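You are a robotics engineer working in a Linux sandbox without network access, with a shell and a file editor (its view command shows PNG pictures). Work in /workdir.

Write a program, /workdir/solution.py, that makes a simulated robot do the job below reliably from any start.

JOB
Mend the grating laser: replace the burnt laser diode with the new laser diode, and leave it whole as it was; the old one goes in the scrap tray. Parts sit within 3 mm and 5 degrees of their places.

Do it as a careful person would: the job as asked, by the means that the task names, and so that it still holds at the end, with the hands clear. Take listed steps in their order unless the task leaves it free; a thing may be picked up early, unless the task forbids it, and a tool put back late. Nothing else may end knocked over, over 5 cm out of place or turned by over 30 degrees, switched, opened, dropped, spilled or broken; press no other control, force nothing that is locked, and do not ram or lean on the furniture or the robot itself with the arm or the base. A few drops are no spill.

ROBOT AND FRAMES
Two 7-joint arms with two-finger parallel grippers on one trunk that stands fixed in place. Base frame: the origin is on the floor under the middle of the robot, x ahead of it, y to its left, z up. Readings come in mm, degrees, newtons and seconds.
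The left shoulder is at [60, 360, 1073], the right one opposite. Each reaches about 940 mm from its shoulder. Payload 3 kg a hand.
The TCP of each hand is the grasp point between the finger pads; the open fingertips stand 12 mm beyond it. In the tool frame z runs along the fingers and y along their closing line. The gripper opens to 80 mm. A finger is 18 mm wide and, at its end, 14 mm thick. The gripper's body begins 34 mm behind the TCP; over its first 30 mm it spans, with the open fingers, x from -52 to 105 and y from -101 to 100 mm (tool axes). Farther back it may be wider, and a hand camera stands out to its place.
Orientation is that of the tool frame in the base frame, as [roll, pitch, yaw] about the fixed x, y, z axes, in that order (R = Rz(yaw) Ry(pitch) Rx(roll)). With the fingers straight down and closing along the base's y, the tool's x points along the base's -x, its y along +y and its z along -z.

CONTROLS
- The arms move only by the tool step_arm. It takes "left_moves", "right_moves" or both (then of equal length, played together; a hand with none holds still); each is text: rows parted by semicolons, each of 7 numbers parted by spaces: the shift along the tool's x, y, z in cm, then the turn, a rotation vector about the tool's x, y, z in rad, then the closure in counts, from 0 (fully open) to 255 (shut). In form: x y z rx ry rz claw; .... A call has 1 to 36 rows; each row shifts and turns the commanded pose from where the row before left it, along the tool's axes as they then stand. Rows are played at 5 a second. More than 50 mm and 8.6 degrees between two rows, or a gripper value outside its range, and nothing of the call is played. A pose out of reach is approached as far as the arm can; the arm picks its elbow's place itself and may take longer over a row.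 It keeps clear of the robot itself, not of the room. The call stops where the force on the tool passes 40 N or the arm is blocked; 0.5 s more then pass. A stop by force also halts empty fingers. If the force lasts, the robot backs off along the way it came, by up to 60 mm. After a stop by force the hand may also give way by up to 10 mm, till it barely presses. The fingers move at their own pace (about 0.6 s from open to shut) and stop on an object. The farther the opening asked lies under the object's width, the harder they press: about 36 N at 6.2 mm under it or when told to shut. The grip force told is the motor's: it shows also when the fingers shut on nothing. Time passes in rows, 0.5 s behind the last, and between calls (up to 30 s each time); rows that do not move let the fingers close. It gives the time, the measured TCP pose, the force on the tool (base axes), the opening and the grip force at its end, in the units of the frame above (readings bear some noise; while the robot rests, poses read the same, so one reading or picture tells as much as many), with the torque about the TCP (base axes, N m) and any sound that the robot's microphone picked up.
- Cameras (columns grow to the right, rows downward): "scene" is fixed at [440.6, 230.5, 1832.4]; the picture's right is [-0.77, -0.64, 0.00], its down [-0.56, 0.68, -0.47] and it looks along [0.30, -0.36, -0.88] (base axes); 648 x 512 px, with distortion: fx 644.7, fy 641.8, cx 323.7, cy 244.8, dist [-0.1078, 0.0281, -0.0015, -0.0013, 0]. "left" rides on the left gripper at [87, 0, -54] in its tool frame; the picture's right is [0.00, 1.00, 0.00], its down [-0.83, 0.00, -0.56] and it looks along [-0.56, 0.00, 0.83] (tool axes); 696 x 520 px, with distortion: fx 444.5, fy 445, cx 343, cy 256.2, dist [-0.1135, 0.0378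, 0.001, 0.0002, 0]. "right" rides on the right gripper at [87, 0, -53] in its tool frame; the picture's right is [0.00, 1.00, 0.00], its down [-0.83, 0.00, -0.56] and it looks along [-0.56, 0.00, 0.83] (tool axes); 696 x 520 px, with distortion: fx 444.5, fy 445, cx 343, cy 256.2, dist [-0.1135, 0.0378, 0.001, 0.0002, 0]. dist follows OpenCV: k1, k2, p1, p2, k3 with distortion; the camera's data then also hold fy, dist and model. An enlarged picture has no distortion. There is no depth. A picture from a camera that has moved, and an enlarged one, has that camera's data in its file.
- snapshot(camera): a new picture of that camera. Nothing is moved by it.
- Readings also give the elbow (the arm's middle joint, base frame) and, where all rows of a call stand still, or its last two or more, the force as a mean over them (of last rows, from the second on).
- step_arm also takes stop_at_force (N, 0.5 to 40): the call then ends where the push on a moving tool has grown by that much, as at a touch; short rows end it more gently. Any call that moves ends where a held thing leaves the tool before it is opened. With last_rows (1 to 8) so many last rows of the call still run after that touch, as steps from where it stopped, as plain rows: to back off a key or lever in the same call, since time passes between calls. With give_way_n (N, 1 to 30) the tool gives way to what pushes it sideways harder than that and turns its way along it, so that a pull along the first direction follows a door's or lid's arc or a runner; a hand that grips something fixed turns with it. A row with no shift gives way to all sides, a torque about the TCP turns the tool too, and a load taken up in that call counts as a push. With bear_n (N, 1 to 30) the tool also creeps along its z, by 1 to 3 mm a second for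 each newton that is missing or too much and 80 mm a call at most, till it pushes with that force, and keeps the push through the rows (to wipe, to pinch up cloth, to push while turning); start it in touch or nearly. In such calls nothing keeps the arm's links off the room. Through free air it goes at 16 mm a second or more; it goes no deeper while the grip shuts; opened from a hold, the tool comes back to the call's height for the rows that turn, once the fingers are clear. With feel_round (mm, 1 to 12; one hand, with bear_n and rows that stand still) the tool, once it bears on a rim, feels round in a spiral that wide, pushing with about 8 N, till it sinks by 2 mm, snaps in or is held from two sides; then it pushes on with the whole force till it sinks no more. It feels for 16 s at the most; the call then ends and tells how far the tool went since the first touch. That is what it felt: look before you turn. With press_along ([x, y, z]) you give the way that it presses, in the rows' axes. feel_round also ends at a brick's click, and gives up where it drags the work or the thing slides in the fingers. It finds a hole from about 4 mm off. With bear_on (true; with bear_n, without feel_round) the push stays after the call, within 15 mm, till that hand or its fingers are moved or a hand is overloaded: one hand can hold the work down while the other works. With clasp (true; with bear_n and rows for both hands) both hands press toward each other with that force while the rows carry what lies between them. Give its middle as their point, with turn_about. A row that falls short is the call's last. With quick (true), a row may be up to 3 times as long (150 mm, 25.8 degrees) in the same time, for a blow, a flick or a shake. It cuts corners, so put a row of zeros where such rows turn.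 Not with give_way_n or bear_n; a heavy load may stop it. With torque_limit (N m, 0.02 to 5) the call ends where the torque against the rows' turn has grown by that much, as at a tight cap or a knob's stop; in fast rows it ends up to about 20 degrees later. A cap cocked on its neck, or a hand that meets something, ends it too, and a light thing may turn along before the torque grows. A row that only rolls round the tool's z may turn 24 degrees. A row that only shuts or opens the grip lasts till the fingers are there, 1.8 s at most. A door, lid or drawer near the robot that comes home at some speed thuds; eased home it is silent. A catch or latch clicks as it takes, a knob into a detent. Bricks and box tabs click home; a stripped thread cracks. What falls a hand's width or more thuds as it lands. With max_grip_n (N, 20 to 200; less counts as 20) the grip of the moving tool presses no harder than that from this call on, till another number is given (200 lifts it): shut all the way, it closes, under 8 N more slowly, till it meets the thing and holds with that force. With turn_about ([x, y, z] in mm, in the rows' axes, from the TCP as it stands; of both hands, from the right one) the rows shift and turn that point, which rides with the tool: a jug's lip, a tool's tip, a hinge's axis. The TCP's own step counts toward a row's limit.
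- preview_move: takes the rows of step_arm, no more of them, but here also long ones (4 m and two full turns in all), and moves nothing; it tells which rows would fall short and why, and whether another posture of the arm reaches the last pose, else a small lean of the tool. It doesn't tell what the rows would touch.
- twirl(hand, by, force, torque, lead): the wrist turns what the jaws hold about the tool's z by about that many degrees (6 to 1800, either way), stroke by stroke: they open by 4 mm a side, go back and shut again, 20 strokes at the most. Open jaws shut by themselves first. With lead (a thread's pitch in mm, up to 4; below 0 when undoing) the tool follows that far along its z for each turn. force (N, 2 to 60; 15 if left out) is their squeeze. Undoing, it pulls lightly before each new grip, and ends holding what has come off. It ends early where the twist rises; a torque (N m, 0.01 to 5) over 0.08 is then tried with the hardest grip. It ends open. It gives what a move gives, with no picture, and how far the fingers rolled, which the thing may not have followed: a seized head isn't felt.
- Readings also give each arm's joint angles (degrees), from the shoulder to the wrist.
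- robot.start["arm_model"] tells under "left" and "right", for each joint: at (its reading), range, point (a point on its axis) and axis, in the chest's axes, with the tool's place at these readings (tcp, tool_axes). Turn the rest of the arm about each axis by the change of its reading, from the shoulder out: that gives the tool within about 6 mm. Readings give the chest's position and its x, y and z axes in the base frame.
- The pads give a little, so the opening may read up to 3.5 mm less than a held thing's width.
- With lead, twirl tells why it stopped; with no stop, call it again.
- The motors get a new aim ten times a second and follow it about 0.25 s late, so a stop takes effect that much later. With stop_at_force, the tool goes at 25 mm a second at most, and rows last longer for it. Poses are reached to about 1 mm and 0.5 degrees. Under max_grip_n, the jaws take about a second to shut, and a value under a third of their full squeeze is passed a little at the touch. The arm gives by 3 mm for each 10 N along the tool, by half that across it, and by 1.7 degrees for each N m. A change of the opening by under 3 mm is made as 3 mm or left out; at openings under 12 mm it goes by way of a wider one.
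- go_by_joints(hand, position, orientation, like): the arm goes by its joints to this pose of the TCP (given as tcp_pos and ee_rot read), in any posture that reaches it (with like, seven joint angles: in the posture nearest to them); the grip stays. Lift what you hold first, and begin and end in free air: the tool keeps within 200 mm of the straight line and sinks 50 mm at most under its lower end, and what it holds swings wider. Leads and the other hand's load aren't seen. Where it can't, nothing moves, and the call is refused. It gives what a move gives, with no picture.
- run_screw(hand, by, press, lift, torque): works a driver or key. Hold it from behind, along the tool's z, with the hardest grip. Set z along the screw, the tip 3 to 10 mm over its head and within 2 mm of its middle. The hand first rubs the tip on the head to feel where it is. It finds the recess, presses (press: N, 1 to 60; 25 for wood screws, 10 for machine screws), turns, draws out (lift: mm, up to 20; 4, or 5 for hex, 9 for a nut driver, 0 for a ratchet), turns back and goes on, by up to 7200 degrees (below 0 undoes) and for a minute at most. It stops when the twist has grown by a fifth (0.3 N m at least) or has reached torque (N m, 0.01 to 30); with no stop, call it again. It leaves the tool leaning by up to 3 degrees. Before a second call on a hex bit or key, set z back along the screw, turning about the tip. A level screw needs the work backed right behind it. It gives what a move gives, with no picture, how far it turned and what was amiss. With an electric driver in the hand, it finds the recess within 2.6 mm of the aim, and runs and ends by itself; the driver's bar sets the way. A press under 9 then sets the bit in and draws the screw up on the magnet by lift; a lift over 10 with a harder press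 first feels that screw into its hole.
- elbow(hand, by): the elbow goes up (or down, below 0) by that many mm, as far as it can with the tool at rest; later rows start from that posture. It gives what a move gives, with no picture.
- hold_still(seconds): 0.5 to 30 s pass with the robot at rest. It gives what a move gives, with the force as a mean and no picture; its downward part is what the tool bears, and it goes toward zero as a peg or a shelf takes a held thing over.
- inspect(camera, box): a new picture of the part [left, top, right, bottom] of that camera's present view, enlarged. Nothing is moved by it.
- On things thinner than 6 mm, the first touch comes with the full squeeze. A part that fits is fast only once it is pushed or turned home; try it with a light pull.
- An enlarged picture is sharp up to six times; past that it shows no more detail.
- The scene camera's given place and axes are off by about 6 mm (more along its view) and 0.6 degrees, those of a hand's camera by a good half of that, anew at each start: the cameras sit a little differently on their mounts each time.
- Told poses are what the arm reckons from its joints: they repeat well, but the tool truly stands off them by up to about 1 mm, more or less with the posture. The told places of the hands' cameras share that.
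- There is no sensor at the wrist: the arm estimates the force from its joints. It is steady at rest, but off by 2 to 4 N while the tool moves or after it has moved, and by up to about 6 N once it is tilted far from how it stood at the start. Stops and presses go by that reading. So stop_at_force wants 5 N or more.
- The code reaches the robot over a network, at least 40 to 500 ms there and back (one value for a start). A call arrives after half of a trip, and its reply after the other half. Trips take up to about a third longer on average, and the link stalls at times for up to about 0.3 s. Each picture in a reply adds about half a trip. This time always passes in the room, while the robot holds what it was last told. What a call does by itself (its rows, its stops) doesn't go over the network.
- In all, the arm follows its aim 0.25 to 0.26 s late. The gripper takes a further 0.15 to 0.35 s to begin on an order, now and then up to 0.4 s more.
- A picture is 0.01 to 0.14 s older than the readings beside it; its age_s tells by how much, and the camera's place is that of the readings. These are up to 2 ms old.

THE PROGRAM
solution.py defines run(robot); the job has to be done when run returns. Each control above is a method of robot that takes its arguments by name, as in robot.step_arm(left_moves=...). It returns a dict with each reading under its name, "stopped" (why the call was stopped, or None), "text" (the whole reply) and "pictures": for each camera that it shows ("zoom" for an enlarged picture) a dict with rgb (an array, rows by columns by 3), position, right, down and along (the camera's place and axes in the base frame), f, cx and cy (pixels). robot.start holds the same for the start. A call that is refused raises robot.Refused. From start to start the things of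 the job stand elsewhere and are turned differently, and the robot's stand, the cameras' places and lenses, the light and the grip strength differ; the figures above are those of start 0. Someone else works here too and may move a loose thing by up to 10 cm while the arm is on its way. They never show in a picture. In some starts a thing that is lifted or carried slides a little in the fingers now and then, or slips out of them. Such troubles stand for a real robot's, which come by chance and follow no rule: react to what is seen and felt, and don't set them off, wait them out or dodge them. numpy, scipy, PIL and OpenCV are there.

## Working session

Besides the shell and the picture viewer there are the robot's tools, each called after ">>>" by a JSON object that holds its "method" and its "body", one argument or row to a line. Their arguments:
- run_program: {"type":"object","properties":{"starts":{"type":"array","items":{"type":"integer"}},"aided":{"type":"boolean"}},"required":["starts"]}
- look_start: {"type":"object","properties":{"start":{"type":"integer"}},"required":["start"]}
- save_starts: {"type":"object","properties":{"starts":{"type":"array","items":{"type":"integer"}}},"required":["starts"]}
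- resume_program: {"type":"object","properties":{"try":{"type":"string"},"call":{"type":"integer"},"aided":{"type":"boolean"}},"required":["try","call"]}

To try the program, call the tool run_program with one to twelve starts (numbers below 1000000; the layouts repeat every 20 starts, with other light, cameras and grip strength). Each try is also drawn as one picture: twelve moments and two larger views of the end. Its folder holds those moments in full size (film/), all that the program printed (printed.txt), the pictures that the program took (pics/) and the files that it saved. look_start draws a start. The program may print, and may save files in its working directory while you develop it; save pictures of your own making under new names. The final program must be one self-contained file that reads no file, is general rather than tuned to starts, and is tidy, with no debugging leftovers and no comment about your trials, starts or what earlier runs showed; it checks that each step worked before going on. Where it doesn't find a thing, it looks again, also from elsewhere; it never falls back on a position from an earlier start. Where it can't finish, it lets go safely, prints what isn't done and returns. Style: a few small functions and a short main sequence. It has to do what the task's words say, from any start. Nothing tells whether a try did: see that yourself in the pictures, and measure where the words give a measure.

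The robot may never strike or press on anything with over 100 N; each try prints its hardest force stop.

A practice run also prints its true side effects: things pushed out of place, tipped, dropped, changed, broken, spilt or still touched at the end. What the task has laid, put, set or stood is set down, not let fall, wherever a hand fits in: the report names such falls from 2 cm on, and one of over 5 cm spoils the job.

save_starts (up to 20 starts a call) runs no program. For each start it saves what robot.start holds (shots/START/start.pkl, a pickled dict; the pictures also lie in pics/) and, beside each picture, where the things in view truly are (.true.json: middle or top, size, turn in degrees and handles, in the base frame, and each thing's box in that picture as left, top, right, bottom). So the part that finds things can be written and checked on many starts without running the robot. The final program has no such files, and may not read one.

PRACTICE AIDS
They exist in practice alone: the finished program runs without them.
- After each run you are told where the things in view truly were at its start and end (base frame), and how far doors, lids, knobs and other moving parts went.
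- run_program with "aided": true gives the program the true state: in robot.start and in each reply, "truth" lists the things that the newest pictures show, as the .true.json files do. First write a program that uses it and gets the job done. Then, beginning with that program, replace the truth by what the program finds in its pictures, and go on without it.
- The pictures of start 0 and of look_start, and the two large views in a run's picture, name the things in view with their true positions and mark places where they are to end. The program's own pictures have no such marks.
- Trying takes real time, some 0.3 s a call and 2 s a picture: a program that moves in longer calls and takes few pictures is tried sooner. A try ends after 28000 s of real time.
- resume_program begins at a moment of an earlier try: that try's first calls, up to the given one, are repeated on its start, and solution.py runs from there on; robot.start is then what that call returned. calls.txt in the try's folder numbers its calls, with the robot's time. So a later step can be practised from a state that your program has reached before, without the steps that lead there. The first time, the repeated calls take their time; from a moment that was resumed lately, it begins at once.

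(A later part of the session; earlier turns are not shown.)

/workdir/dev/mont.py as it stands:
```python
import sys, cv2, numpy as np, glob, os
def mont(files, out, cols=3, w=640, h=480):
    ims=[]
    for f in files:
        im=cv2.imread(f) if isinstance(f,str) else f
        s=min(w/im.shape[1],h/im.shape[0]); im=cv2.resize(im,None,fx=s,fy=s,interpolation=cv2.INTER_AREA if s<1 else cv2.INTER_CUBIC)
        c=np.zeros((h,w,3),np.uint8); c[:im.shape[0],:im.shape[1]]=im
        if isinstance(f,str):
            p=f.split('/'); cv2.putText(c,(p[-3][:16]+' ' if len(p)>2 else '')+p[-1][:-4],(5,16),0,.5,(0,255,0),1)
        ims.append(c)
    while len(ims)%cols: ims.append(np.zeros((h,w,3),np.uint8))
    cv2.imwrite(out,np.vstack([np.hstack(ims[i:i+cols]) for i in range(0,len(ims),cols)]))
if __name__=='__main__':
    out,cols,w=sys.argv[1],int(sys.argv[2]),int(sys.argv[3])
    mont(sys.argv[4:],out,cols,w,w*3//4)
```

View /workdir/pics/a.png

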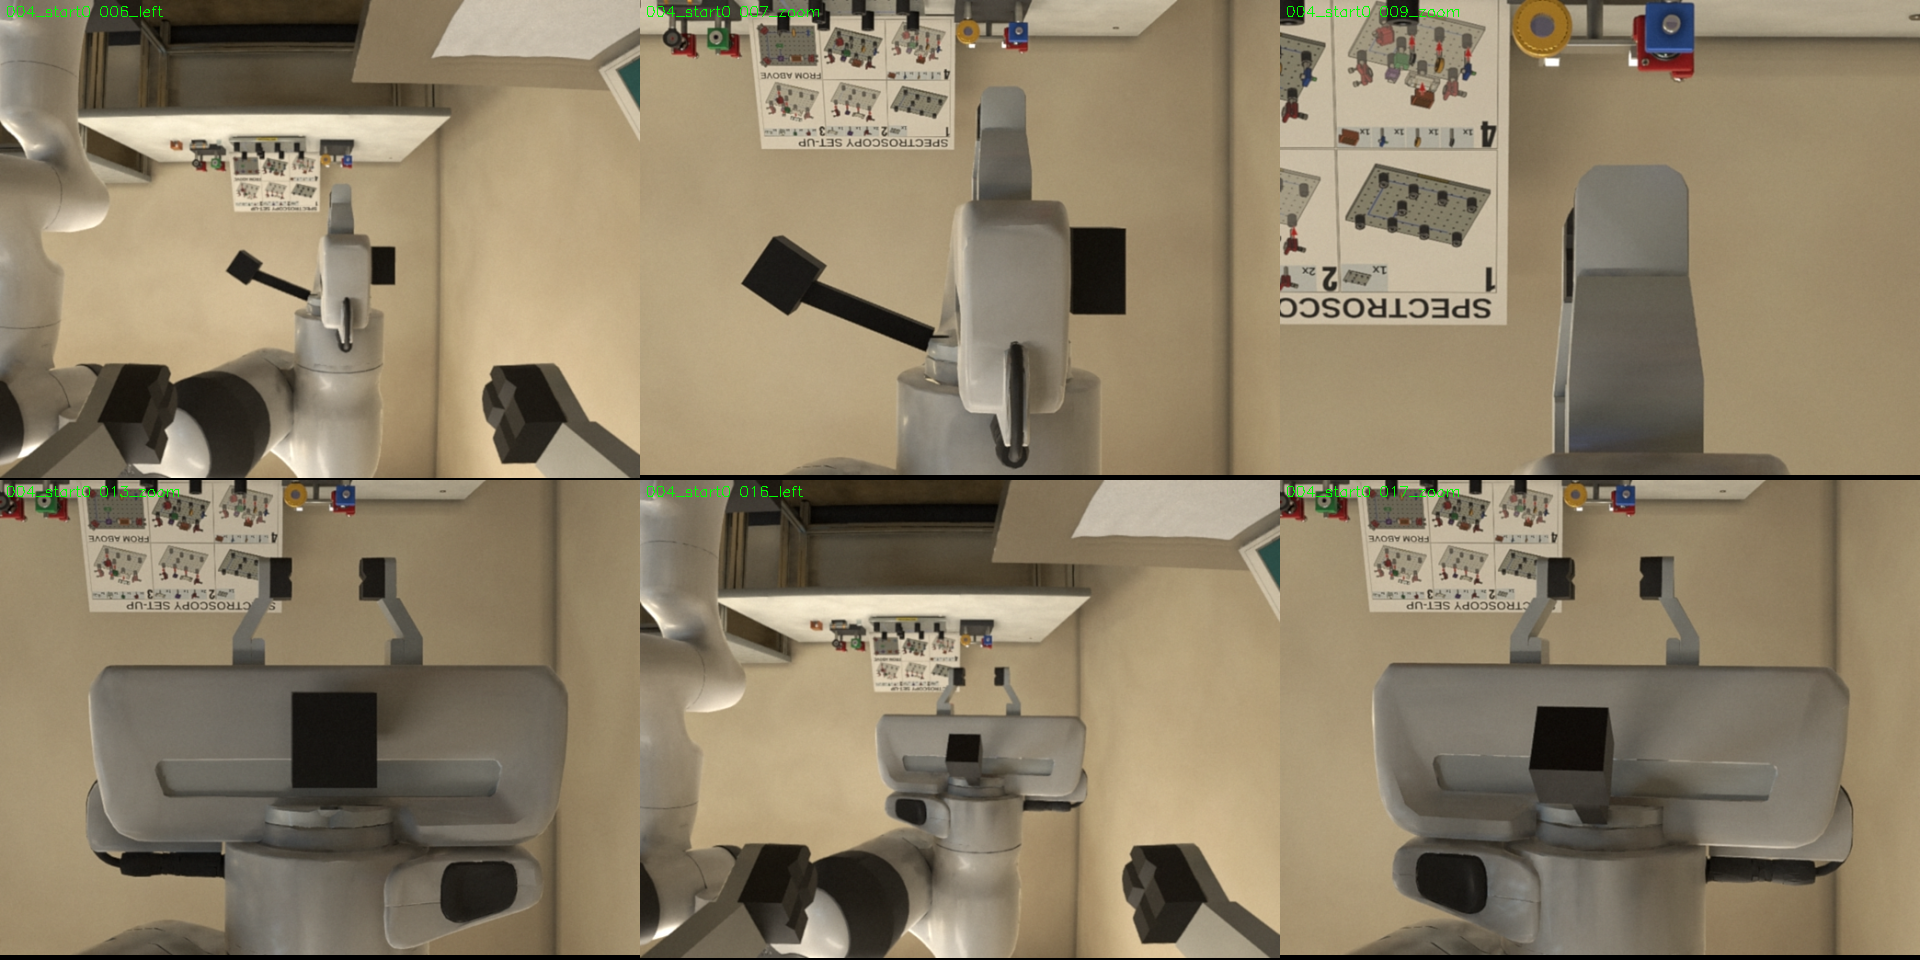

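```bash
cd /workdir; cat > dev/util.py <<'EOF'
import json, cv2, numpy as np, sys
sys.path.insert(0,'/workdir/dev')
from base import *
def load(png):
    d=json.load(open(png[:-4]+'.json'))
    for k in ('position','right','down','along','dist'):
        if k in d: d[k]=np.array(d[k],float)
    d['rgb']=cv2.imread(png)[:,:,::-1].copy()
    return d
def ray(pic,uv):
    uv=np.atleast_2d(np.asarray(uv,float))
    K=np.array([[pic['f'],0,pic['cx']],[0,pic.get('fy',pic['f']),pic['cy']],[0,0,1]])
    n=cv2.undistortPoints(uv.reshape(-1,1,2),K,pic.get('dist',np.zeros(5))).reshape(-1,2)
    return n[:,:1]*pic['right']+n[:,1:]*pic['down']+pic['along']
def hit(pic,uv,axis,val):
    r=ray(pic,uv); return pic['position']+r*((val-pic['position'][axis])/r[:,axis])[:,None]
EOF
python3 -c "
from dev.util import *
np.set_printoptions(precision=1,suppress=True)
p=load('runs/004_start0/pics/007_zoom.png'); print(p['rgb'].shape, p['f'])
s=p['rgb'].shape[1]/640
def tool(uv,y):
    P=hit(p,np.array(uv)*s,1,-150+y)-[520.1,-150,1100.3]; return np.c_[-P[:,0],-P[:,2]]
print('cam',tool([[102,283],[135,237],[186,265],[150,314]],13))
print('box',tool([[431,228],[486,228],[486,314]],17))
print('body',tool([[318,205],[428,205],[318,410],[425,410]],95))
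print('link7',tool([[258,380],[460,380]],0))
print('finger',tool([[342,88],[385,88],[336,200],[392,200]],30))
p=load('runs/004_start0/pics/013_zoom.png'); s=p['rgb'].shape[1]/640
def tool(uv,y):
    P=hit(p,(np.array(uv)-[0,480])*s,1,-150+y)-[520.1,-150,1100.1]; return np.c_[-P[:,0],-P[:,2]]
print('front body',tool([[90,690],[105,667],[567,690],[552,667],[110,835]],20))
print('box',tool([[292,692],[377,692],[377,787]],52))
print('fingers',tool([[258,558],[291,558],[291,599],[233,640],[233,665],[264,665]],8))
print('handle',tool([[385,860],[542,885],[390,948]],50))
"

```

```text
(517, 696, 3) 1001.4
cam [[105.6 -71.1]
 [ 91.7 -51.7]
 [ 70.2 -63.5]
 [ 85.4 -84.1]]
box [[-32.3 -47.7]
 [-55.3 -47.7]
 [-55.3 -83.5]]
body [[  15.9  -38.2]
 [ -20.6  -38.1]
 [  15.8 -106.2]
 [ -19.7 -106.2]]
link7 [[  40.5 -114.3]
 [ -47.3 -114.2]]
finger [[  5.3   9. ]
 [-12.    9. ]
 [  7.7 -36.2]
 [-14.8 -36.1]]
front body [[  95.8  -47.7]
 [  89.6  -38.1]
 [-102.   -47.4]
 [ -95.8  -37.9]
 [  87.4 -107.8]]
box [[ 12.8 -47.6]
 [-19.5 -47.5]
 [-19.6 -83.6]]
fingers [[ 26.4   8.6]
 [ 12.3   8.6]
 [ 12.3  -8.9]
 [ 37.1 -26.5]
 [ 37.  -37.2]
 [ 23.8 -37.2]]
handle [[ -22.9 -111.7]
 [ -82.8 -121.2]
 [ -24.8 -145.3]]
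```

```bash
cd /workdir; cat > dev/base.py <<'EOF'
import numpy as np, cv2, pickle
from scipy.spatial.transform import Rotation as Rot
np.set_printoptions(precision=2, suppress=True, linewidth=200)
FLIP = np.diag([-1., 1., -1.])
def attitude(yaw, lean=0, side=0):
    return Rot.from_euler('ZYX', [yaw, -lean, side], degrees=True).as_matrix() @ FLIP
def angles(R, near):
    y, l, s = Rot.from_matrix(R@FLIP).as_euler('ZYX', degrees=True)
    return np.array([near+(y-near+180) % 360-180, -l, s])

class Arm:
    def __init__(s, robot, hand):
        s.robot, s.hand = robot, hand
        s.a = np.zeros(3)
        s.read(robot.start)
        s.claw = int(np.clip(round(255*(1-s.width/80)),0,255))
    def read(s, r):
        h = s.hand
        s.r = r
        s.p = np.array(r[h+'_tcp_pos'], float)
        s.R = Rot.from_euler('xyz', r[h+'_ee_rot'], degrees=True).as_matrix()
        s.a = angles(s.R, s.a[0])
        s.width = r[h+'_grip_width']; s.force = np.array(r[h+'_force'])
        return r
    def rows(s, p, a, step, turn):
        d = np.asarray(p, float)-s.p; da = np.asarray(a,float)-s.a
        n = int(max(1, np.ceil(np.linalg.norm(d)/step), np.ceil(np.linalg.norm(da)/turn)))
        out = []
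        for i in range(n):
            Ri, Rj = attitude(*(s.a+da*i/n)), attitude(*(s.a+da*(i+1)/n))
            out.append([*(Ri.T@d/n/10), *Rot.from_matrix(Ri.T@Rj).as_rotvec()])
        return out
    def text(s, rows):
        return '; '.join(' '.join('%.5f' % v for v in r[:6])+' %d' % s.claw for r in rows)
    def play(s, rows, **kw):
        r = s.read(s.robot.step_arm(**{s.hand+'_moves': s.text(rows)}, **kw))
        print(s.hand[0], 't', r['t'], s.p, s.a, 'F', s.force, 'w', s.width, 'J', r[s.hand+'_joint angles'], (r['stopped'] or '')[:70])
        return r
    def move(s, p, a=None, step=30, turn=7, **kw):
        a = s.a if a is None else np.array((list(a)+[0,0])[:3], float)
        rows = s.rows(p, a, step, turn)
        for i in range(0, len(rows), 36):
            part = rows[i:i+36]
            s.a = s.a+(a-s.a)*len(part)/(len(rows)-i)
            r = s.play(part, **kw)
            if r['stopped']: break
        return r
    def grip(s, width, **kw):
        s.claw = int(np.clip(round(255*(1-width/80)),0,255))
        return s.play([[0]*6], **kw)

def project(pic, P):
    P = np.atleast_2d(np.asarray(P, float))-pic['position']
    z = P@pic['along']; x = P@pic['right']/z; y = P@pic['down']/z
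    if 'dist' in pic and pic['dist'] is not None:
        k1,k2,p1,p2,k3 = pic['dist']; r2 = x*x+y*y; g = 1+r2*(k1+r2*(k2+r2*k3))
        x, y = x*g+2*p1*x*y+p2*(r2+2*x*x), y*g+p1*(r2+2*y*y)+2*p2*x*y
    return np.stack([pic['cx']+pic['f']*x, pic['cy']+pic.get('fy', pic['f'])*y], -1)

def thing(r, name):
    for x in r['truth']:
        if x['name'] == name: return x

def zoom(robot, cam, pic, P, half):
    u, v = project(pic, P)[0]
    return robot.inspect(camera=cam, box=[int(u-half), int(v-half*.75), int(u+half), int(v+half*.75)])
LOG = []
def look(robot, cam, P=None, half=None, tag=''):
    r = robot.snapshot(camera=cam)
    LOG.append((tag, r))
    if P is not None:
        r = zoom(robot, cam, r['pictures'][cam], P, half)
        LOG.append((tag+'z', r))
    return r
EOF
cat dev/base.py > solution.py; cat >> solution.py <<'EOF'

def run(robot):
    try: job(robot)
    finally: pickle.dump(LOG, open('log.pkl','wb'))
def job(robot):
    a = Arm(robot, 'right'); b = Arm(robot,'left')
    hood = thing(robot.start, 'laser hood'); d = thing(robot.start, 'new laser diode'); ho = thing(robot.start,'diode holder')
    tr = np.array(thing(robot.start,'scrap tray')['centre'])
    b.move([450,420,1200], [0])
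    a.move([720,-280,1000],[0])
    for i in range(3): a.play([[0]*6]*2)
    r = look(robot,'right',tag='f80'); print(r.keys())
    a.grip(30); look(robot,'right',a.p,120,tag='f30')
    a.grip(10); look(robot,'right',a.p,90,tag='f10')
    a.grip(45)
    c = np.array(hood['centre'])
    a.move([c[0]-20,c[1],1050],[0,10]); look(robot,'right',tag='hood0')
    a.move([c[0],c[1],1050],[45,10]); look(robot,'right',tag='hood1')
    A = [hood['yaw']+180,20]
    a.move([c[0],c[1],1010],A); look(robot,'right',tag='hood2')
    a.move([c[0],c[1],967],A,step=8,stop_at_force=10)
    r = a.grip(0); look(robot,'right',tag='hood3')
    r = a.move(a.p+[0,0,62],A,step=6)
    a.move([740,-300,1030],A)
    r = a.move([740,-300,938],A,step=5,stop_at_force=8)
    a.grip(40)
    a.move([740,-300,1030],A)
    a.move([c[0]-20,c[1],1000],[0])
    r = look(robot,'right',tag='l0')
    o = thing(r,'burnt laser diode'); print(o)
    look(robot,'right',o['centre'],70,tag='old0')
    o = np.array(o['centre'])
    A = [20,30]
    a.move(o+[0,0,50],A)
    look(robot,'right',o,90,tag='old1')
    a.move(o+[0,0,14],A,step=5,stop_at_force=10)
    r=a.grip(0)
    look(robot,'right',o,120,tag='old2')
    for i in range(4):
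        r = a.move(a.p+[0,0,3],A,step=1); print(thing(r,'burnt laser diode'))
    r = a.move(a.p+[0,0,25],A,step=5)
    look(robot,'right',a.p-[0,0,15],120,tag='old3')
    a.move([tr[0],tr[1],970],A)
    a.move([tr[0],tr[1],970],[20,0])
    r=a.move([tr[0],tr[1],895],[20,0],step=3,stop_at_force=6)
    a.grip(35)
    a.move([tr[0],tr[1],980])
    a.grip(80)
    a.move([o[0]+35,o[1]+12,965],[20])
    look(robot,'right',o,70,tag='s0')
    a.move([o[0]-10,o[1]-10,960],[20,10])
    r=look(robot,'right',o,70,tag='s1')
    a.move([o[0],o[1]+10,980],[90,0])
    r=look(robot,'right',o,70,tag='s2')
    a.move([o[0],o[1]-10,970],[-50,10])
    r=look(robot,'right',o,70,tag='s3')
    print(thing(r,'burnt laser diode'))
    e = np.array(d['centre'])
    a.move(e+[0,0,100],[d['yaw']])
    a.move(e+[0,0,70],[d['yaw']])
    r=look(robot,'right',e,70,tag='n0')
    a.move(e+[0,0,70],[d['yaw']-90])
    r=look(robot,'right',e,70,tag='n1')
    A=[150,-55]
    print(robot.preview_move(right_moves=a.text(a.rows(o+[0,0,80],A,100,20))))
    A=[200,-58]
    print(robot.preview_move(right_moves=a.text(a.rows(o+[0,0,80],A,100,20))))
    A=[260,0]
    print(robot.preview_move(right_moves=a.text(a.rows(o+[0,0,80],A,100,20))))
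    print(robot.preview_move(right_moves=a.text(a.rows(o+[100,0,80],[0,0,0],100,20))))
EOF
```

```text
(no output)
```

>>> {"method": "run_program", "body": {
  "starts": [1],
  "aided": true
}}

```text
start 1: the program crashed; ended at 13 s after 9 calls; force stops 0; side effects: none; picture: runs/005_start1/film.png
truly, at the start (base frame, mm): grating laser middle [744.0, -77.0, 895.0], turned -87.0 degrees; laser hood middle [743.0, -77.0, 932.0], turned -87.0 degrees; new laser diode middle [659.0, -1.0, 878.0], turned 53.0 degrees; ecdl scrap top [577.0, -73.0, 874.0], turned 170.0 degrees; ball driver middle [647.0, 213.0, 881.0], turned 80.0 degrees; diode holder middle [590.0, 18.0, 879.0], turned -90.0 degrees; scrap tray middle [577.0, -73.0, 881.0], turned 170.0 degrees; white lint-free cloth middle [732.0, -298.0, 871.0], its own corners [[615.0, -429.0, 874.0], [854.0, -417.0, 871.0], [844.0, -175.0, 871.0], [605.0, -187.0, 871.0]], 100% lying open; cap middle [970.0, 200.0, 999.0], turned 0.0 degrees
truly, at the end (base frame, mm): grating laser middle [744.0, -77.0, 895.0], turned -87.0 degrees; laser hood middle [743.0, -77.0, 932.0], turned -87.0 degrees; new laser diode middle [659.0, -1.0, 878.0], turned 53.0 degrees; ecdl scrap top [577.0, -73.0, 874.0], turned 170.0 degrees; white lint-free cloth middle [732.0, -298.0, 871.0], its own corners [[615.0, -429.0, 874.0], [854.0, -417.0, 871.0], [844.0, -175.0, 871.0], [605.0, -187.0, 871.0]], 100% lying open; top tool cabinet drawer middle [732.0, -240.0, 744.0], slid to 0.0 (shut 0.0, open 445.0); laser leaflet middle [987.0, -178.0, 1003.0], turned -88.0 degrees; scrap tray middle [577.0, -73.0, 881.0], turned 170.0 degrees; diode holder middle [590.0, 18.0, 879.0], turned -90.0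 degrees; second tool cabinet drawer middle [732.0, -240.0, 609.0], slid to 0.0 (shut 0.0, open 445.0); ball driver middle [647.0, 213.0, 881.0], turned 80.0 degrees
truly, parts that move: top tool cabinet drawer slides from 0 (shut) to 445 (open) mm: 0 at the start, 0 to 0 on the way, 0 at the end; second tool cabinet drawer slides from 0 (shut) to 445 (open) mm: 0 at the start, 0 to 0 on the way, 0 at the end
l t 2.7 [ 450.2  420.1 1200.1] [ 0.  -0.  -0.1] F [ 0.1 -0.6 -1.3] w 80.0 J [4.5, -30.5, -10.5, 129.2, -5.2, 80.9, -3.7] 
r t 5.8 [ 720.  -280.2 1000.5] [ 0.  -0.1 -0. ] F [-1.5 -0.5  0.4] w 80.0 J [3.4, 24.0, 4.0, 96.0, -1.9, 60.2, 8.0] 
r t 7.1 [ 720.5 -280.8  999.9] [ 0.  -0.1 -0. ] F [-1.1 -0.4 -0.3] w 80.0 J [3.4, 24.0, 4.0, 96.1, -1.9, 60.0, 8.0] 
r t 8.4 [ 720.5 -280.7  999.9] [ 0.  -0.1 -0. ] F [-1.  -0.5 -0.3] w 80.0 J [3.4, 24.0, 4.0, 96.1, -1.9, 60.0, 8.0] 
r t 9.7 [ 720.5 -280.7  999.9] [ 0.  -0.1 -0. ] F [-1.1 -0.4 -0.4] w 80.0 J [3.4, 24.0, 4.0, 96.1, -1.9, 60.0, 8.0] 
dict_keys(['stopped', 'text', 'taken', 'truth', 'pictures'])
r t 12.1 [ 720.5 -280.7  999.9] [ 0.  -0.1 -0. ] F [-1.  -0.4 -0.3] w 30.4 J [3.4, 24.0, 4.0, 96.1, -1.9, 60.0, 8.0] 
Traceback (most recent call last):
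  File "solution.py", line 77, in run
    try: job(robot)
         ~~~^^^^^^^
  File "solution.py", line 87, in job
    a.grip(30); look(robot,'right',a.p,120,tag='f30')
                ~~~~^^^^^^^^^^^^^^^^^^^^^^^^^^^^^^^^^
  File "solution.py", line 72, in look
    r = zoom(robot, cam, r['pictures'][cam], P, half)
  File "solution.py", line 66, in zoom
    return robot.inspect(camera=cam, box=[int(u-half), int(v-half*.75), int(u+half), int(v+half*.75)])
           ~~~~~~~~~~~~~^^^^^^^^^^^^^^^^^^^^^^^^^^^^^^^^^^^^^^^^^^^^^^^^^^^^^^^^^^^^^^^^^^^^^^^^^^^^^^
Refused: 539 is not a number from 0 to 520
```

```bash
cd /workdir; python3 - <<'EOF'
for f in ('dev/base.py','solution.py'):
    s=open(f).read()
    s=s.replace("    u, v = project(pic, P)[0]\n","    u, v = project(pic, P)[0]\n    H, W = pic['rgb'].shape[:2]\n    u = np.clip(u, half, W-half); v = np.clip(v, half*.75, H-half*.75)\n")
    open(f,'w').write(s)
EOF
```

```text
(no output)
```

>>> {"method": "run_program", "body": {
  "starts": [1],
  "aided": true
}}

```text
start 1: the program crashed; ended at 112 s after 70 calls; force stops 0; side effects: none; picture: runs/006_start1/film.png
truly, at the start (base frame, mm): grating laser middle [744.0, -77.0, 895.0], turned -87.0 degrees; laser hood middle [743.0, -77.0, 932.0], turned -87.0 degrees; new laser diode middle [659.0, -1.0, 878.0], turned 53.0 degrees; ecdl scrap top [577.0, -73.0, 874.0], turned 170.0 degrees; ball driver middle [647.0, 213.0, 881.0], turned 80.0 degrees; diode holder middle [590.0, 18.0, 879.0], turned -90.0 degrees; scrap tray middle [577.0, -73.0, 881.0], turned 170.0 degrees; white lint-free cloth middle [732.0, -298.0, 871.0], its own corners [[615.0, -429.0, 874.0], [854.0, -417.0, 871.0], [844.0, -175.0, 871.0], [605.0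, -187.0, 871.0]], 100% lying open; cap middle [970.0, 200.0, 999.0], turned 0.0 degrees
truly, at the end (base frame, mm): grating laser middle [745.0, -77.0, 895.0], turned -87.0 degrees; laser hood middle [739.0, -299.0, 909.0], turned -87.0 degrees; new laser diode middle [658.0, -57.0, 878.0], turned -157.0 degrees; burnt laser diode middle [575.0, -68.0, 882.0], turned -75.0 degrees; ecdl scrap top [572.0, -79.0, 874.0], turned 168.0 degrees; diode holder middle [590.0, 18.0, 879.0], turned -90.0 degrees; scrap tray middle [572.0, -79.0, 881.0], turned 168.0 degrees; ball driver middle [647.0, 213.0, 881.0], turned 80.0 degrees; white lint-free cloth middle [732.0, -298.0, 870.0], its own corners [[615.0, -429.0, 874.0], [854.0, -417.0, 871.0], [844.0, -175.0, 871.0], [605.0, -187.0, 871.0]], 100% lying open; top tool cabinet drawer middle [732.0, -240.0, 744.0], slid to 0.0 (shut 0.0, open 445.0); laser leaflet middle [987.0, -178.0, 1003.0], turned -88.0 degrees; lab bottle middle [970.0, 200.0, 938.0], turned 0.0 degrees; cap middle [970.0, 200.0, 999.0], turned 0.0 degrees; second tool cabinet drawer middle [732.0, -240.0, 609.0], slid to 0.0 (shut 0.0, open 445.0)
truly, parts that move: top tool cabinet drawer slides from 0 (shut) to 445 (open) mm: 0 at the start, 0 to 0 on the way, 0 at the end; second tool cabinet drawer slides from 0 (shut) to 445 (open) mm: 0 at the start, 0 to 0 on the way, 0 at the end
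8.7 [742.  -47.2 974.6] [19.9 29.5  0.1] F [ 0.  -0.7 -0.3] w 15.2 J [15.9, 30.6, 9.1, 101.0, -17.3, 20.0, 17.4] 
r t 71.8 [577.  -73.8 969.6] [19.9 29.9  0.2] F [ 0.   0.1 -0.2] w 15.2 J [23.7, 8.1, 2.4, 136.0, -27.3, 6.9, 32.4] 
r t 73.7 [577.  -73.1 970.2] [20.4 -0.  -0.2] F [-2.   0.1  1.8] w 15.2 J [18.1, 14.1, 11.5, 116.1, -3.8, 50.2, 11.3] 
r t 79.8 [577.7 -72.3 902.9] [19.8  0.2 -0.2] F [-0.6  0.1 -0.5] w 15.2 J [18.8, 20.5, 10.6, 118.0, -5.9, 41.8, 13.2] stopped in row 26 (right hand): the force on the tool changed by as mu
r t 81.3 [577.7 -72.4 902.9] [19.8  0.2 -0.2] F [-0.4 -0.1 -0.1] w 35.0 J [18.8, 20.5, 10.6, 118.0, -5.9, 41.8, 13.2] 
r t 82.8 [576.9 -73.7 979.7] [19.8  0.1 -0.2] F [-0.7  0.5 -1.7] w 35.0 J [18.0, 13.2, 11.5, 115.8, -3.6, 51.2, 11.7] 
r t 84.2 [577.1 -73.6 980. ] [19.8  0.5  0. ] F [-0.8  0.   0.4] w 79.7 J [17.9, 13.1, 11.6, 116.1, -3.4, 50.7, 11.5] 
r t 86.5 [776.5 -35.8 965. ] [19.9 -0.   0. ] F [-1.4 -1.4  0.5] w 79.7 J [20.3, 55.3, 8.2, 49.1, -6.9, 76.0, 6.8] 
r t 89.0 [732.2 -57.  959. ] [19.9  9.8  0.1] F [-0.4  1.4  0. ] w 79.7 J [17.4, 35.0, 8.6, 87.9, -7.5, 47.8, 8.7] 
r t 93.2 [741.7 -37.  980.3] [90.2 -0.1 -0.2] F [-1.4 -0.2  0.7] w 79.7 J [12.3, 45.3, 20.4, 66.7, -15.4, 70.4, -57.9] 
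r t 99.4 [741.6 -56.5 969.2] [-50.1   9.9  -0.2] F [-0.2  0.2  0.1] w 79.7 J [31.2, 40.6, -7.2, 75.0, -5.7, 62.5, 78.5] 
None
r t 104.6 [659.8  -1.3 977.3] [53.   0.1 -0. ] F [ 0.2 -0.1  2. ] w 79.7 J [18.6, 32.3, 15.3, 87.8, -9.3, 61.1, -16.9] 
r t 105.7 [658.5  -0.2 949.5] [52.9  0.2  0. ] F [-0.2  0.9  2.4] w 79.7 J [18.8, 34.0, 15.0, 89.3, -9.8, 57.8, -16.3] 
r t 110.4 [659.1  -1.3 948.1] [-37.   -0.1   0. ] F [-0.7  0.1  0.6] w 79.7 J [30.9, 33.3, -0.1, 89.2, 0.1, 57.6, 67.8] 
Traceback (most recent call last):
  File "solution.py", line 79, in run
    try: job(robot)
         ~~~^^^^^^^
  File "solution.py", line 141, in job
    print(robot.preview_move(right_moves=a.text(a.rows(o+[0,0,80],A,100,20))))
                                                ~~~~~~^^^^^^^^^^^^^^^^^^^^^
  File "solution.py", line 26, in rows
    d = np.asarray(p, float)-s.p; da = np.asarray(a,float)-s.a
                                       ~~~~~~~~~~~~~~~~~~~^~~~
ValueError: operands could not be broadcast together with shapes (2,) (3,)
```

```bash
cd /workdir; cut -c1-200 runs/006_start1/printed.txt | sed -n '8,36p'; cat > dev/showlog.py <<'EOF'
import pickle, sys, cv2
sys.path.insert(0,'/workdir/dev')
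from mont import mont
L=pickle.load(open(sys.argv[1]+'/log.pkl','rb'))
cols,w=int(sys.argv[2]),int(sys.argv[3]); want=sys.argv[4:]
ims=[]
for tag,r in L:
    if tag in want:
        p=list(r['pictures'].values())[0]
        im=p['rgb'][:,:,::-1].copy(); cv2.putText(im,tag,(5,25),0,.8,(0,255,0),2); ims.append(im)
mont(ims,'/workdir/pics/a.png',cols,w,w*3//4)
EOF
python3 -c "
import pickle
L=pickle.load(open('runs/006_start1/log.pkl','rb'))
for tag,r in L:
    print(tag,[(t['name'][:5],t['centre']) for t in r['truth'] if t['name'] in ('new laser diode','scrap tray')])
"; python3 dev/showlog.py runs/006_start1 3 640 f30z old2z old3z s0z s2z s1z
```

```text
r t 14.8 [ 720.3 -280.4 1000.2] [ 0.  -0.1 -0. ] F [-0.7 -0.3 -0.6] w 10.5 J [3.4, 24.0, 4.0, 96.1, -1.9, 60.0, 8.0] 
r t 17.4 [ 720.3 -280.3 1000.2] [ 0.  -0.1 -0. ] F [-0.6 -0.2 -0.4] w 45.3 J [3.4, 24.0, 4.0, 96.1, -1.9, 60.0, 8.0] 
r t 19.7 [ 722.5  -77.4 1049.2] [-0.2 10.1 -0.1] F [ 0.3 -0.6  0.4] w 45.3 J [18.4, 26.9, 6.9, 86.9, -8.7, 57.5, 28.6] 
r t 22.6 [ 742.8  -76.7 1051. ] [45.3 10.1 -0. ] F [ 0.6 -0.5  2. ] w 45.3 J [9.2, 31.4, 16.3, 80.8, -5.2, 59.5, -20.4] 
r t 25.5 [ 743.   -77.2 1010.2] [93.1 20.2  0. ] F [-0.7 -0.5  0.5] w 45.3 J [-3.7, 38.2, 29.9, 80.4, 1.6, 59.3, -74.1] 
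r t 28.7 [743.1 -77.6 966.1] [92.9 20.2  0.1] F [-1.4  0.3  0. ] w 45.3 J [-3.4, 40.8, 29.2, 82.7, 1.1, 54.7, -74.9] 
r t 31.1 [743.6 -77.4 966.4] [93.  20.   0.1] F [ 0.8 -0.6  0.5] w 13.9 J [-3.2, 40.9, 29.0, 82.3, 0.8, 55.1, -74.8] 
r t 34.8 [ 743.2  -77.  1027.8] [92.8 19.9  0.2] F [-1.7 -0.2 -2.5] w 13.9 J [-3.4, 37.5, 29.8, 78.6, 1.6, 61.8, -73.4] 
r t 37.4 [ 739.6 -300.5 1030.4] [93.  19.9 -0.3] F [-1.1 -0.5 -2.1] w 13.9 J [-22.7, 28.6, 28.2, 89.9, 7.6, 64.4, -93.8] 
r t 42.4 [ 740.2 -298.8  943.1] [92.9 20.2  0. ] F [-0.8 -0.2 -1.5] w 13.9 J [-21.7, 34.5, 26.9, 94.1, 6.5, 55.2, -95.4] stopped in row 19 (right hand): the force on the tool changed by as mu
r t 43.9 [ 740.2 -298.9  943.3] [92.8 20.2  0.1] F [-0.7 -0.1 -0.1] w 40.0 J [-21.7, 34.5, 26.9, 94.1, 6.5, 55.2, -95.4] 
r t 45.4 [ 738.9 -300.6 1029.5] [92.8 20.2  0.1] F [-0.6  0.6 -1.1] w 40.0 J [-22.7, 28.7, 28.1, 89.8, 7.8, 64.8, -93.8] 
r t 49.0 [722.7 -76.6 998.7] [ 0.2  0.2 -0.7] F [-1.3  0.8 -0.6] w 40.0 J [16.2, 35.2, 9.5, 78.9, -6.8, 66.5, 26.5] 
{'name': 'burnt laser diode', 'centre': [742.0, -47.0, 924.0], 'size': [16.0, 16.0, 35.0], 'yaw': -87.0, 'tilt': 0, 'foot_top_z': [906.0, 941.0]}
r t 52.8 [741.6 -46.6 975.1] [20.1 30.   0.3] F [-1.2 -0.5 -0.2] w 40.0 J [15.5, 30.5, 9.5, 101.3, -17.4, 19.2, 17.3] 
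r t 56.4 [742.1 -47.6 936.8] [19.6 29.9  0.4] F [-0.3 -0.3  0.8] w 40.0 J [16.9, 34.1, 7.5, 101.4, -18.8, 15.5, 19.1] 
r t 58.1 [741.7 -47.7 937.2] [19.7 30.1  0.1] F [-0.5 -0.9  1.7] w 15.2 J [17.4, 33.9, 7.0, 101.6, -19.1, 15.3, 19.5] 
r t 60.7 [741.8 -47.7 937.2] [20.1 29.9  0.2] F [-0.4  0.6 -5.6] w 15.2 J [16.9, 33.9, 7.5, 101.6, -18.9, 15.5, 18.8] 
{'name': 'burnt laser diode', 'centre': [742.0, -47.0, 924.0], 'size': [16.0, 16.0, 35.0], 'yaw': -86.0, 'tilt': 1, 'foot_top_z': [906.0, 941.0]}
r t 62.2 [742.8 -47.2 940. ] [20.  29.9 -0.2] F [ -1.9   0.  -12. ] w 15.2 J [17.4, 33.8, 7.0, 101.3, -19.1, 16.0, 19.4] 
{'name': 'burnt laser diode', 'centre': [743.0, -46.0, 926.0], 'size': [16.0, 16.0, 35.0], 'yaw': -86.0, 'tilt': 1, 'foot_top_z': [908.0, 944.0]}
r t 64.5 [742.3 -47.3 946.7] [20.  30.2  0. ] F [0.7 0.6 2.6] w 15.2 J [17.1, 33.1, 7.3, 101.5, -18.9, 16.1, 19.1] 
{'name': 'burnt laser diode', 'centre': [743.0, -46.0, 933.0], 'size': [16.0, 16.0, 35.0], 'yaw': -86.0, 'tilt': 1, 'foot_top_z': [915.0, 951.0]}
r t 66.8 [742.3 -47.2 949.5] [19.9 30.2 -0. ] F [-3.  -0.5  0.4] w 15.2 J [17.0, 32.8, 7.5, 101.5, -18.8, 16.4, 19.0] 
{'name': 'burnt laser diode', 'centre': [743.0, -47.0, 936.0], 'size': [16.0, 16.0, 35.0], 'yaw': -86.0, 'tilt': 1, 'foot_top_z': [918.0, 954.0]}
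r t 68.7 [742.  -47.2 974.6] [19.9 29.5  0.1] F [ 0.  -0.7 -0.3] w 15.2 J [15.9, 30.6, 9.1, 101.0, -17.3, 20.0, 17.4] 
r t 71.8 [577.  -73.8 969.6] [19.9 29.9  0.2] F [ 0.   0.1 -0.2] w 15.2 J [23.7, 8.1, 2.4, 136.0, -27.3, 6.9, 32.4] 
r t 73.7 [577.  -73.1 970.2] [20.4 -0.  -0.2] F [-2.   0.1  1.8] w 15.2 J [18.1, 14.1, 11.5, 116.1, -3.8, 50.2, 11.3] 
r t 79.8 [577.7 -72.3 902.9] [19.8  0.2 -0.2] F [-0.6  0.1 -0.5] w 15.2 J [18.8, 20.5, 10.6, 118.0, -5.9, 41.8, 13.2] stopped in row 26 (right hand): the force on the tool changed by as mu
f80 [('new l', [659.0, -1.0, 878.0]), ('scrap', [577.0, -73.0, 881.0])]
f30 [('new l', [659.0, -1.0, 878.0]), ('scrap', [577.0, -73.0, 881.0])]
f30z [('new l', [659.0, -1.0, 878.0]), ('scrap', [577.0, -73.0, 881.0])]
f10 [('new l', [659.0, -1.0, 878.0]), ('scrap', [577.0, -73.0, 881.0])]
f10z [('new l', [659.0, -1.0, 878.0]), ('scrap', [577.0, -73.0, 881.0])]
hood0 [('new l', [659.0, -1.0, 878.0]), ('scrap', [577.0, -73.0, 881.0])]
hood1 [('new l', [659.0, -1.0, 878.0]), ('scrap', [577.0, -73.0, 881.0])]
hood2 [('new l', [659.0, -1.0, 878.0]), ('scrap', [577.0, -73.0, 881.0])]
hood3 [('new l', [659.0, -1.0, 878.0]), ('scrap', [577.0, -73.0, 881.0])]
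l0 [('new l', [659.0, -1.0, 878.0]), ('scrap', [577.0, -73.0, 881.0])]
old0 [('new l', [659.0, -1.0, 878.0]), ('scrap', [577.0, -73.0, 881.0])]
old0z [('new l', [659.0, -1.0, 878.0]), ('scrap', [577.0, -73.0, 881.0])]
old1 [('new l', [659.0, -1.0, 878.0]), ('scrap', [577.0, -73.0, 881.0])]
old1z [('new l', [659.0, -1.0, 878.0]), ('scrap', [577.0, -73.0, 881.0])]
old2 [('new l', [659.0, -1.0, 878.0]), ('scrap', [577.0, -73.0, 881.0])]
old2z [('new l', [659.0, -1.0, 878.0]), ('scrap', [577.0, -73.0, 881.0])]
old3 [('new l', [659.0, -1.0, 878.0]), ('scrap', [577.0, -73.0, 881.0])]
old3z [('new l', [659.0, -1.0, 878.0]), ('scrap', [577.0, -73.0, 881.0])]
s0 [('new l', [659.0, -1.0, 878.0]), ('scrap', [572.0, -79.0, 881.0])]
s0z [('new l', [659.0, -1.0, 878.0]), ('scrap', [572.0, -79.0, 881.0])]
s1 [('new l', [659.0, -1.0, 878.0]), ('scrap', [572.0, -79.0, 881.0])]
s1z [('new l', [659.0, -1.0, 878.0]), ('scrap', [572.0, -79.0, 881.0])]
s2 [('new l', [659.0, -1.0, 878.0]), ('scrap', [572.0, -79.0, 881.0])]
s2z [('new l', [659.0, -1.0, 878.0]), ('scrap', [572.0, -79.0, 881.0])]
s3 [('new l', [659.0, -1.0, 878.0]), ('scrap', [572.0, -79.0, 881.0])]
s3z [('new l', [659.0, -1.0, 878.0]), ('scrap', [572.0, -79.0, 881.0])]
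n0 [('new l', [658.0, -57.0, 878.0]), ('scrap', [572.0, -79.0, 881.0])]
n0z [('new l', [658.0, -57.0, 878.0]), ('scrap', [572.0, -79.0, 881.0])]
n1 [('new l', [658.0, -57.0, 878.0]), ('scrap', [572.0, -79.0, 881.0])]
n1z [('new l', [658.0, -57.0, 878.0]), ('scrap', [572.0, -79.0, 881.0])]
```

View /workdir/pics/a.png

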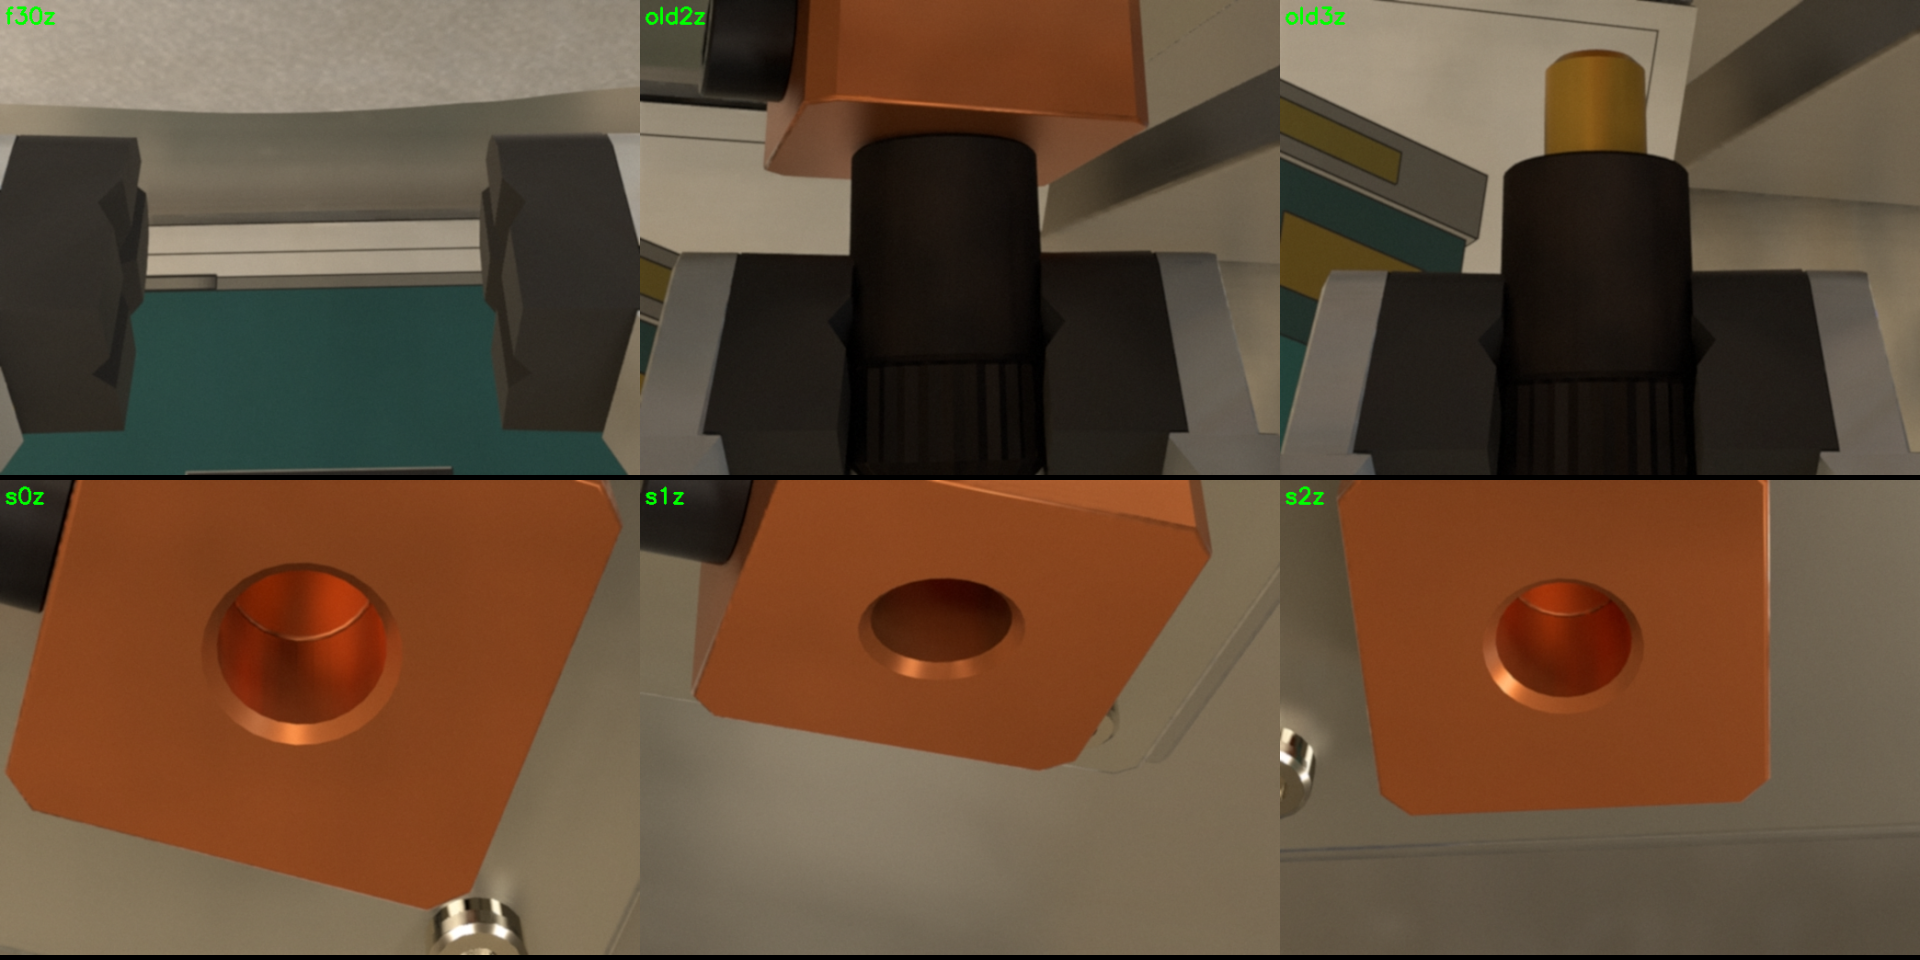

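```bash
cd /workdir; cat dev/base.py > solution.py; cat >> solution.py <<'EOF'

def run(robot):
    try: job(robot)
    finally: pickle.dump(LOG, open('log.pkl','wb'))
def st(r):
    o=thing(r,'burnt laser diode'); l=thing(r,'grating laser')
    print('    old',o['centre'],o['tilt'],'laser',l['centre'],l['tilt'],l['foot_top_z'], [x for x in r['text'].split('\n') if 'sound' in x or 'hear' in x or 'click' in x])
def job(robot):
    a = Arm(robot, 'right'); b = Arm(robot,'left')
    hood = thing(robot.start, 'laser hood')
    b.move([450,420,1200], [0])
    a.grip(45)
    c = np.array(hood['centre'])
    a.move([c[0]-20,c[1],1080],[0,15]); r=look(robot,'right',tag='hood0')
    hood = thing(r,'laser hood'); c = np.array(hood['centre'])
    A = [hood['yaw']+180,30]
    a.move([c[0],c[1],1010],A); r=look(robot,'right',tag='hood2')
    hood = thing(r,'laser hood'); c = np.array(hood['centre']); A = [hood['yaw']+180,30]
    a.move([c[0],c[1],1010],A)
    a.move([c[0],c[1],967],A,step=8,stop_at_force=10)
    r = a.grip(0); look(robot,'right',tag='hood3')
    r = a.move(a.p+[0,0,62],A,step=6)
    a.move([c[0],c[1]-220,1030],A)
    r = a.move([c[0],c[1]-220,938],A,step=5,stop_at_force=8)
    a.grip(40)
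    a.move(a.p+[0,0,90],A)
    a.move([c[0]-20,c[1],1010],[0,10])
    r = look(robot,'right',tag='l0')
    o = thing(r,'burnt laser diode'); print(o)
    look(robot,'right',o['centre'],70,tag='old0')
    o = np.array(o['centre'])
    A = [20,30]
    a.move(o+[0,0,50],A)
    a.move(o+[0,0,13],A,step=5,stop_at_force=10)
    r=a.grip(0); p=a.p.copy()
    for i in range(14):
        r = a.play([[*(a.R.T@[0,0,.1]),0,0,0]]); st(r)
        if thing(r,'burnt laser diode')['centre'][2]>929 and thing(r,'grating laser')['foot_top_z'][1]<=920: break
    print('push')
    for i in range(24):
        r = a.play([[*(a.R.T@[0,0,-.1]),0,0,0]]); st(r)
        if a.force[2]>28: break
    print('pull')
    for i in range(24):
        r = a.play([[*(a.R.T@[0,0,.15]),0,0,0]]); st(r)
        if thing(r,'burnt laser diode')['centre'][2]>929: break
EOF
```

```text
(no output)
```

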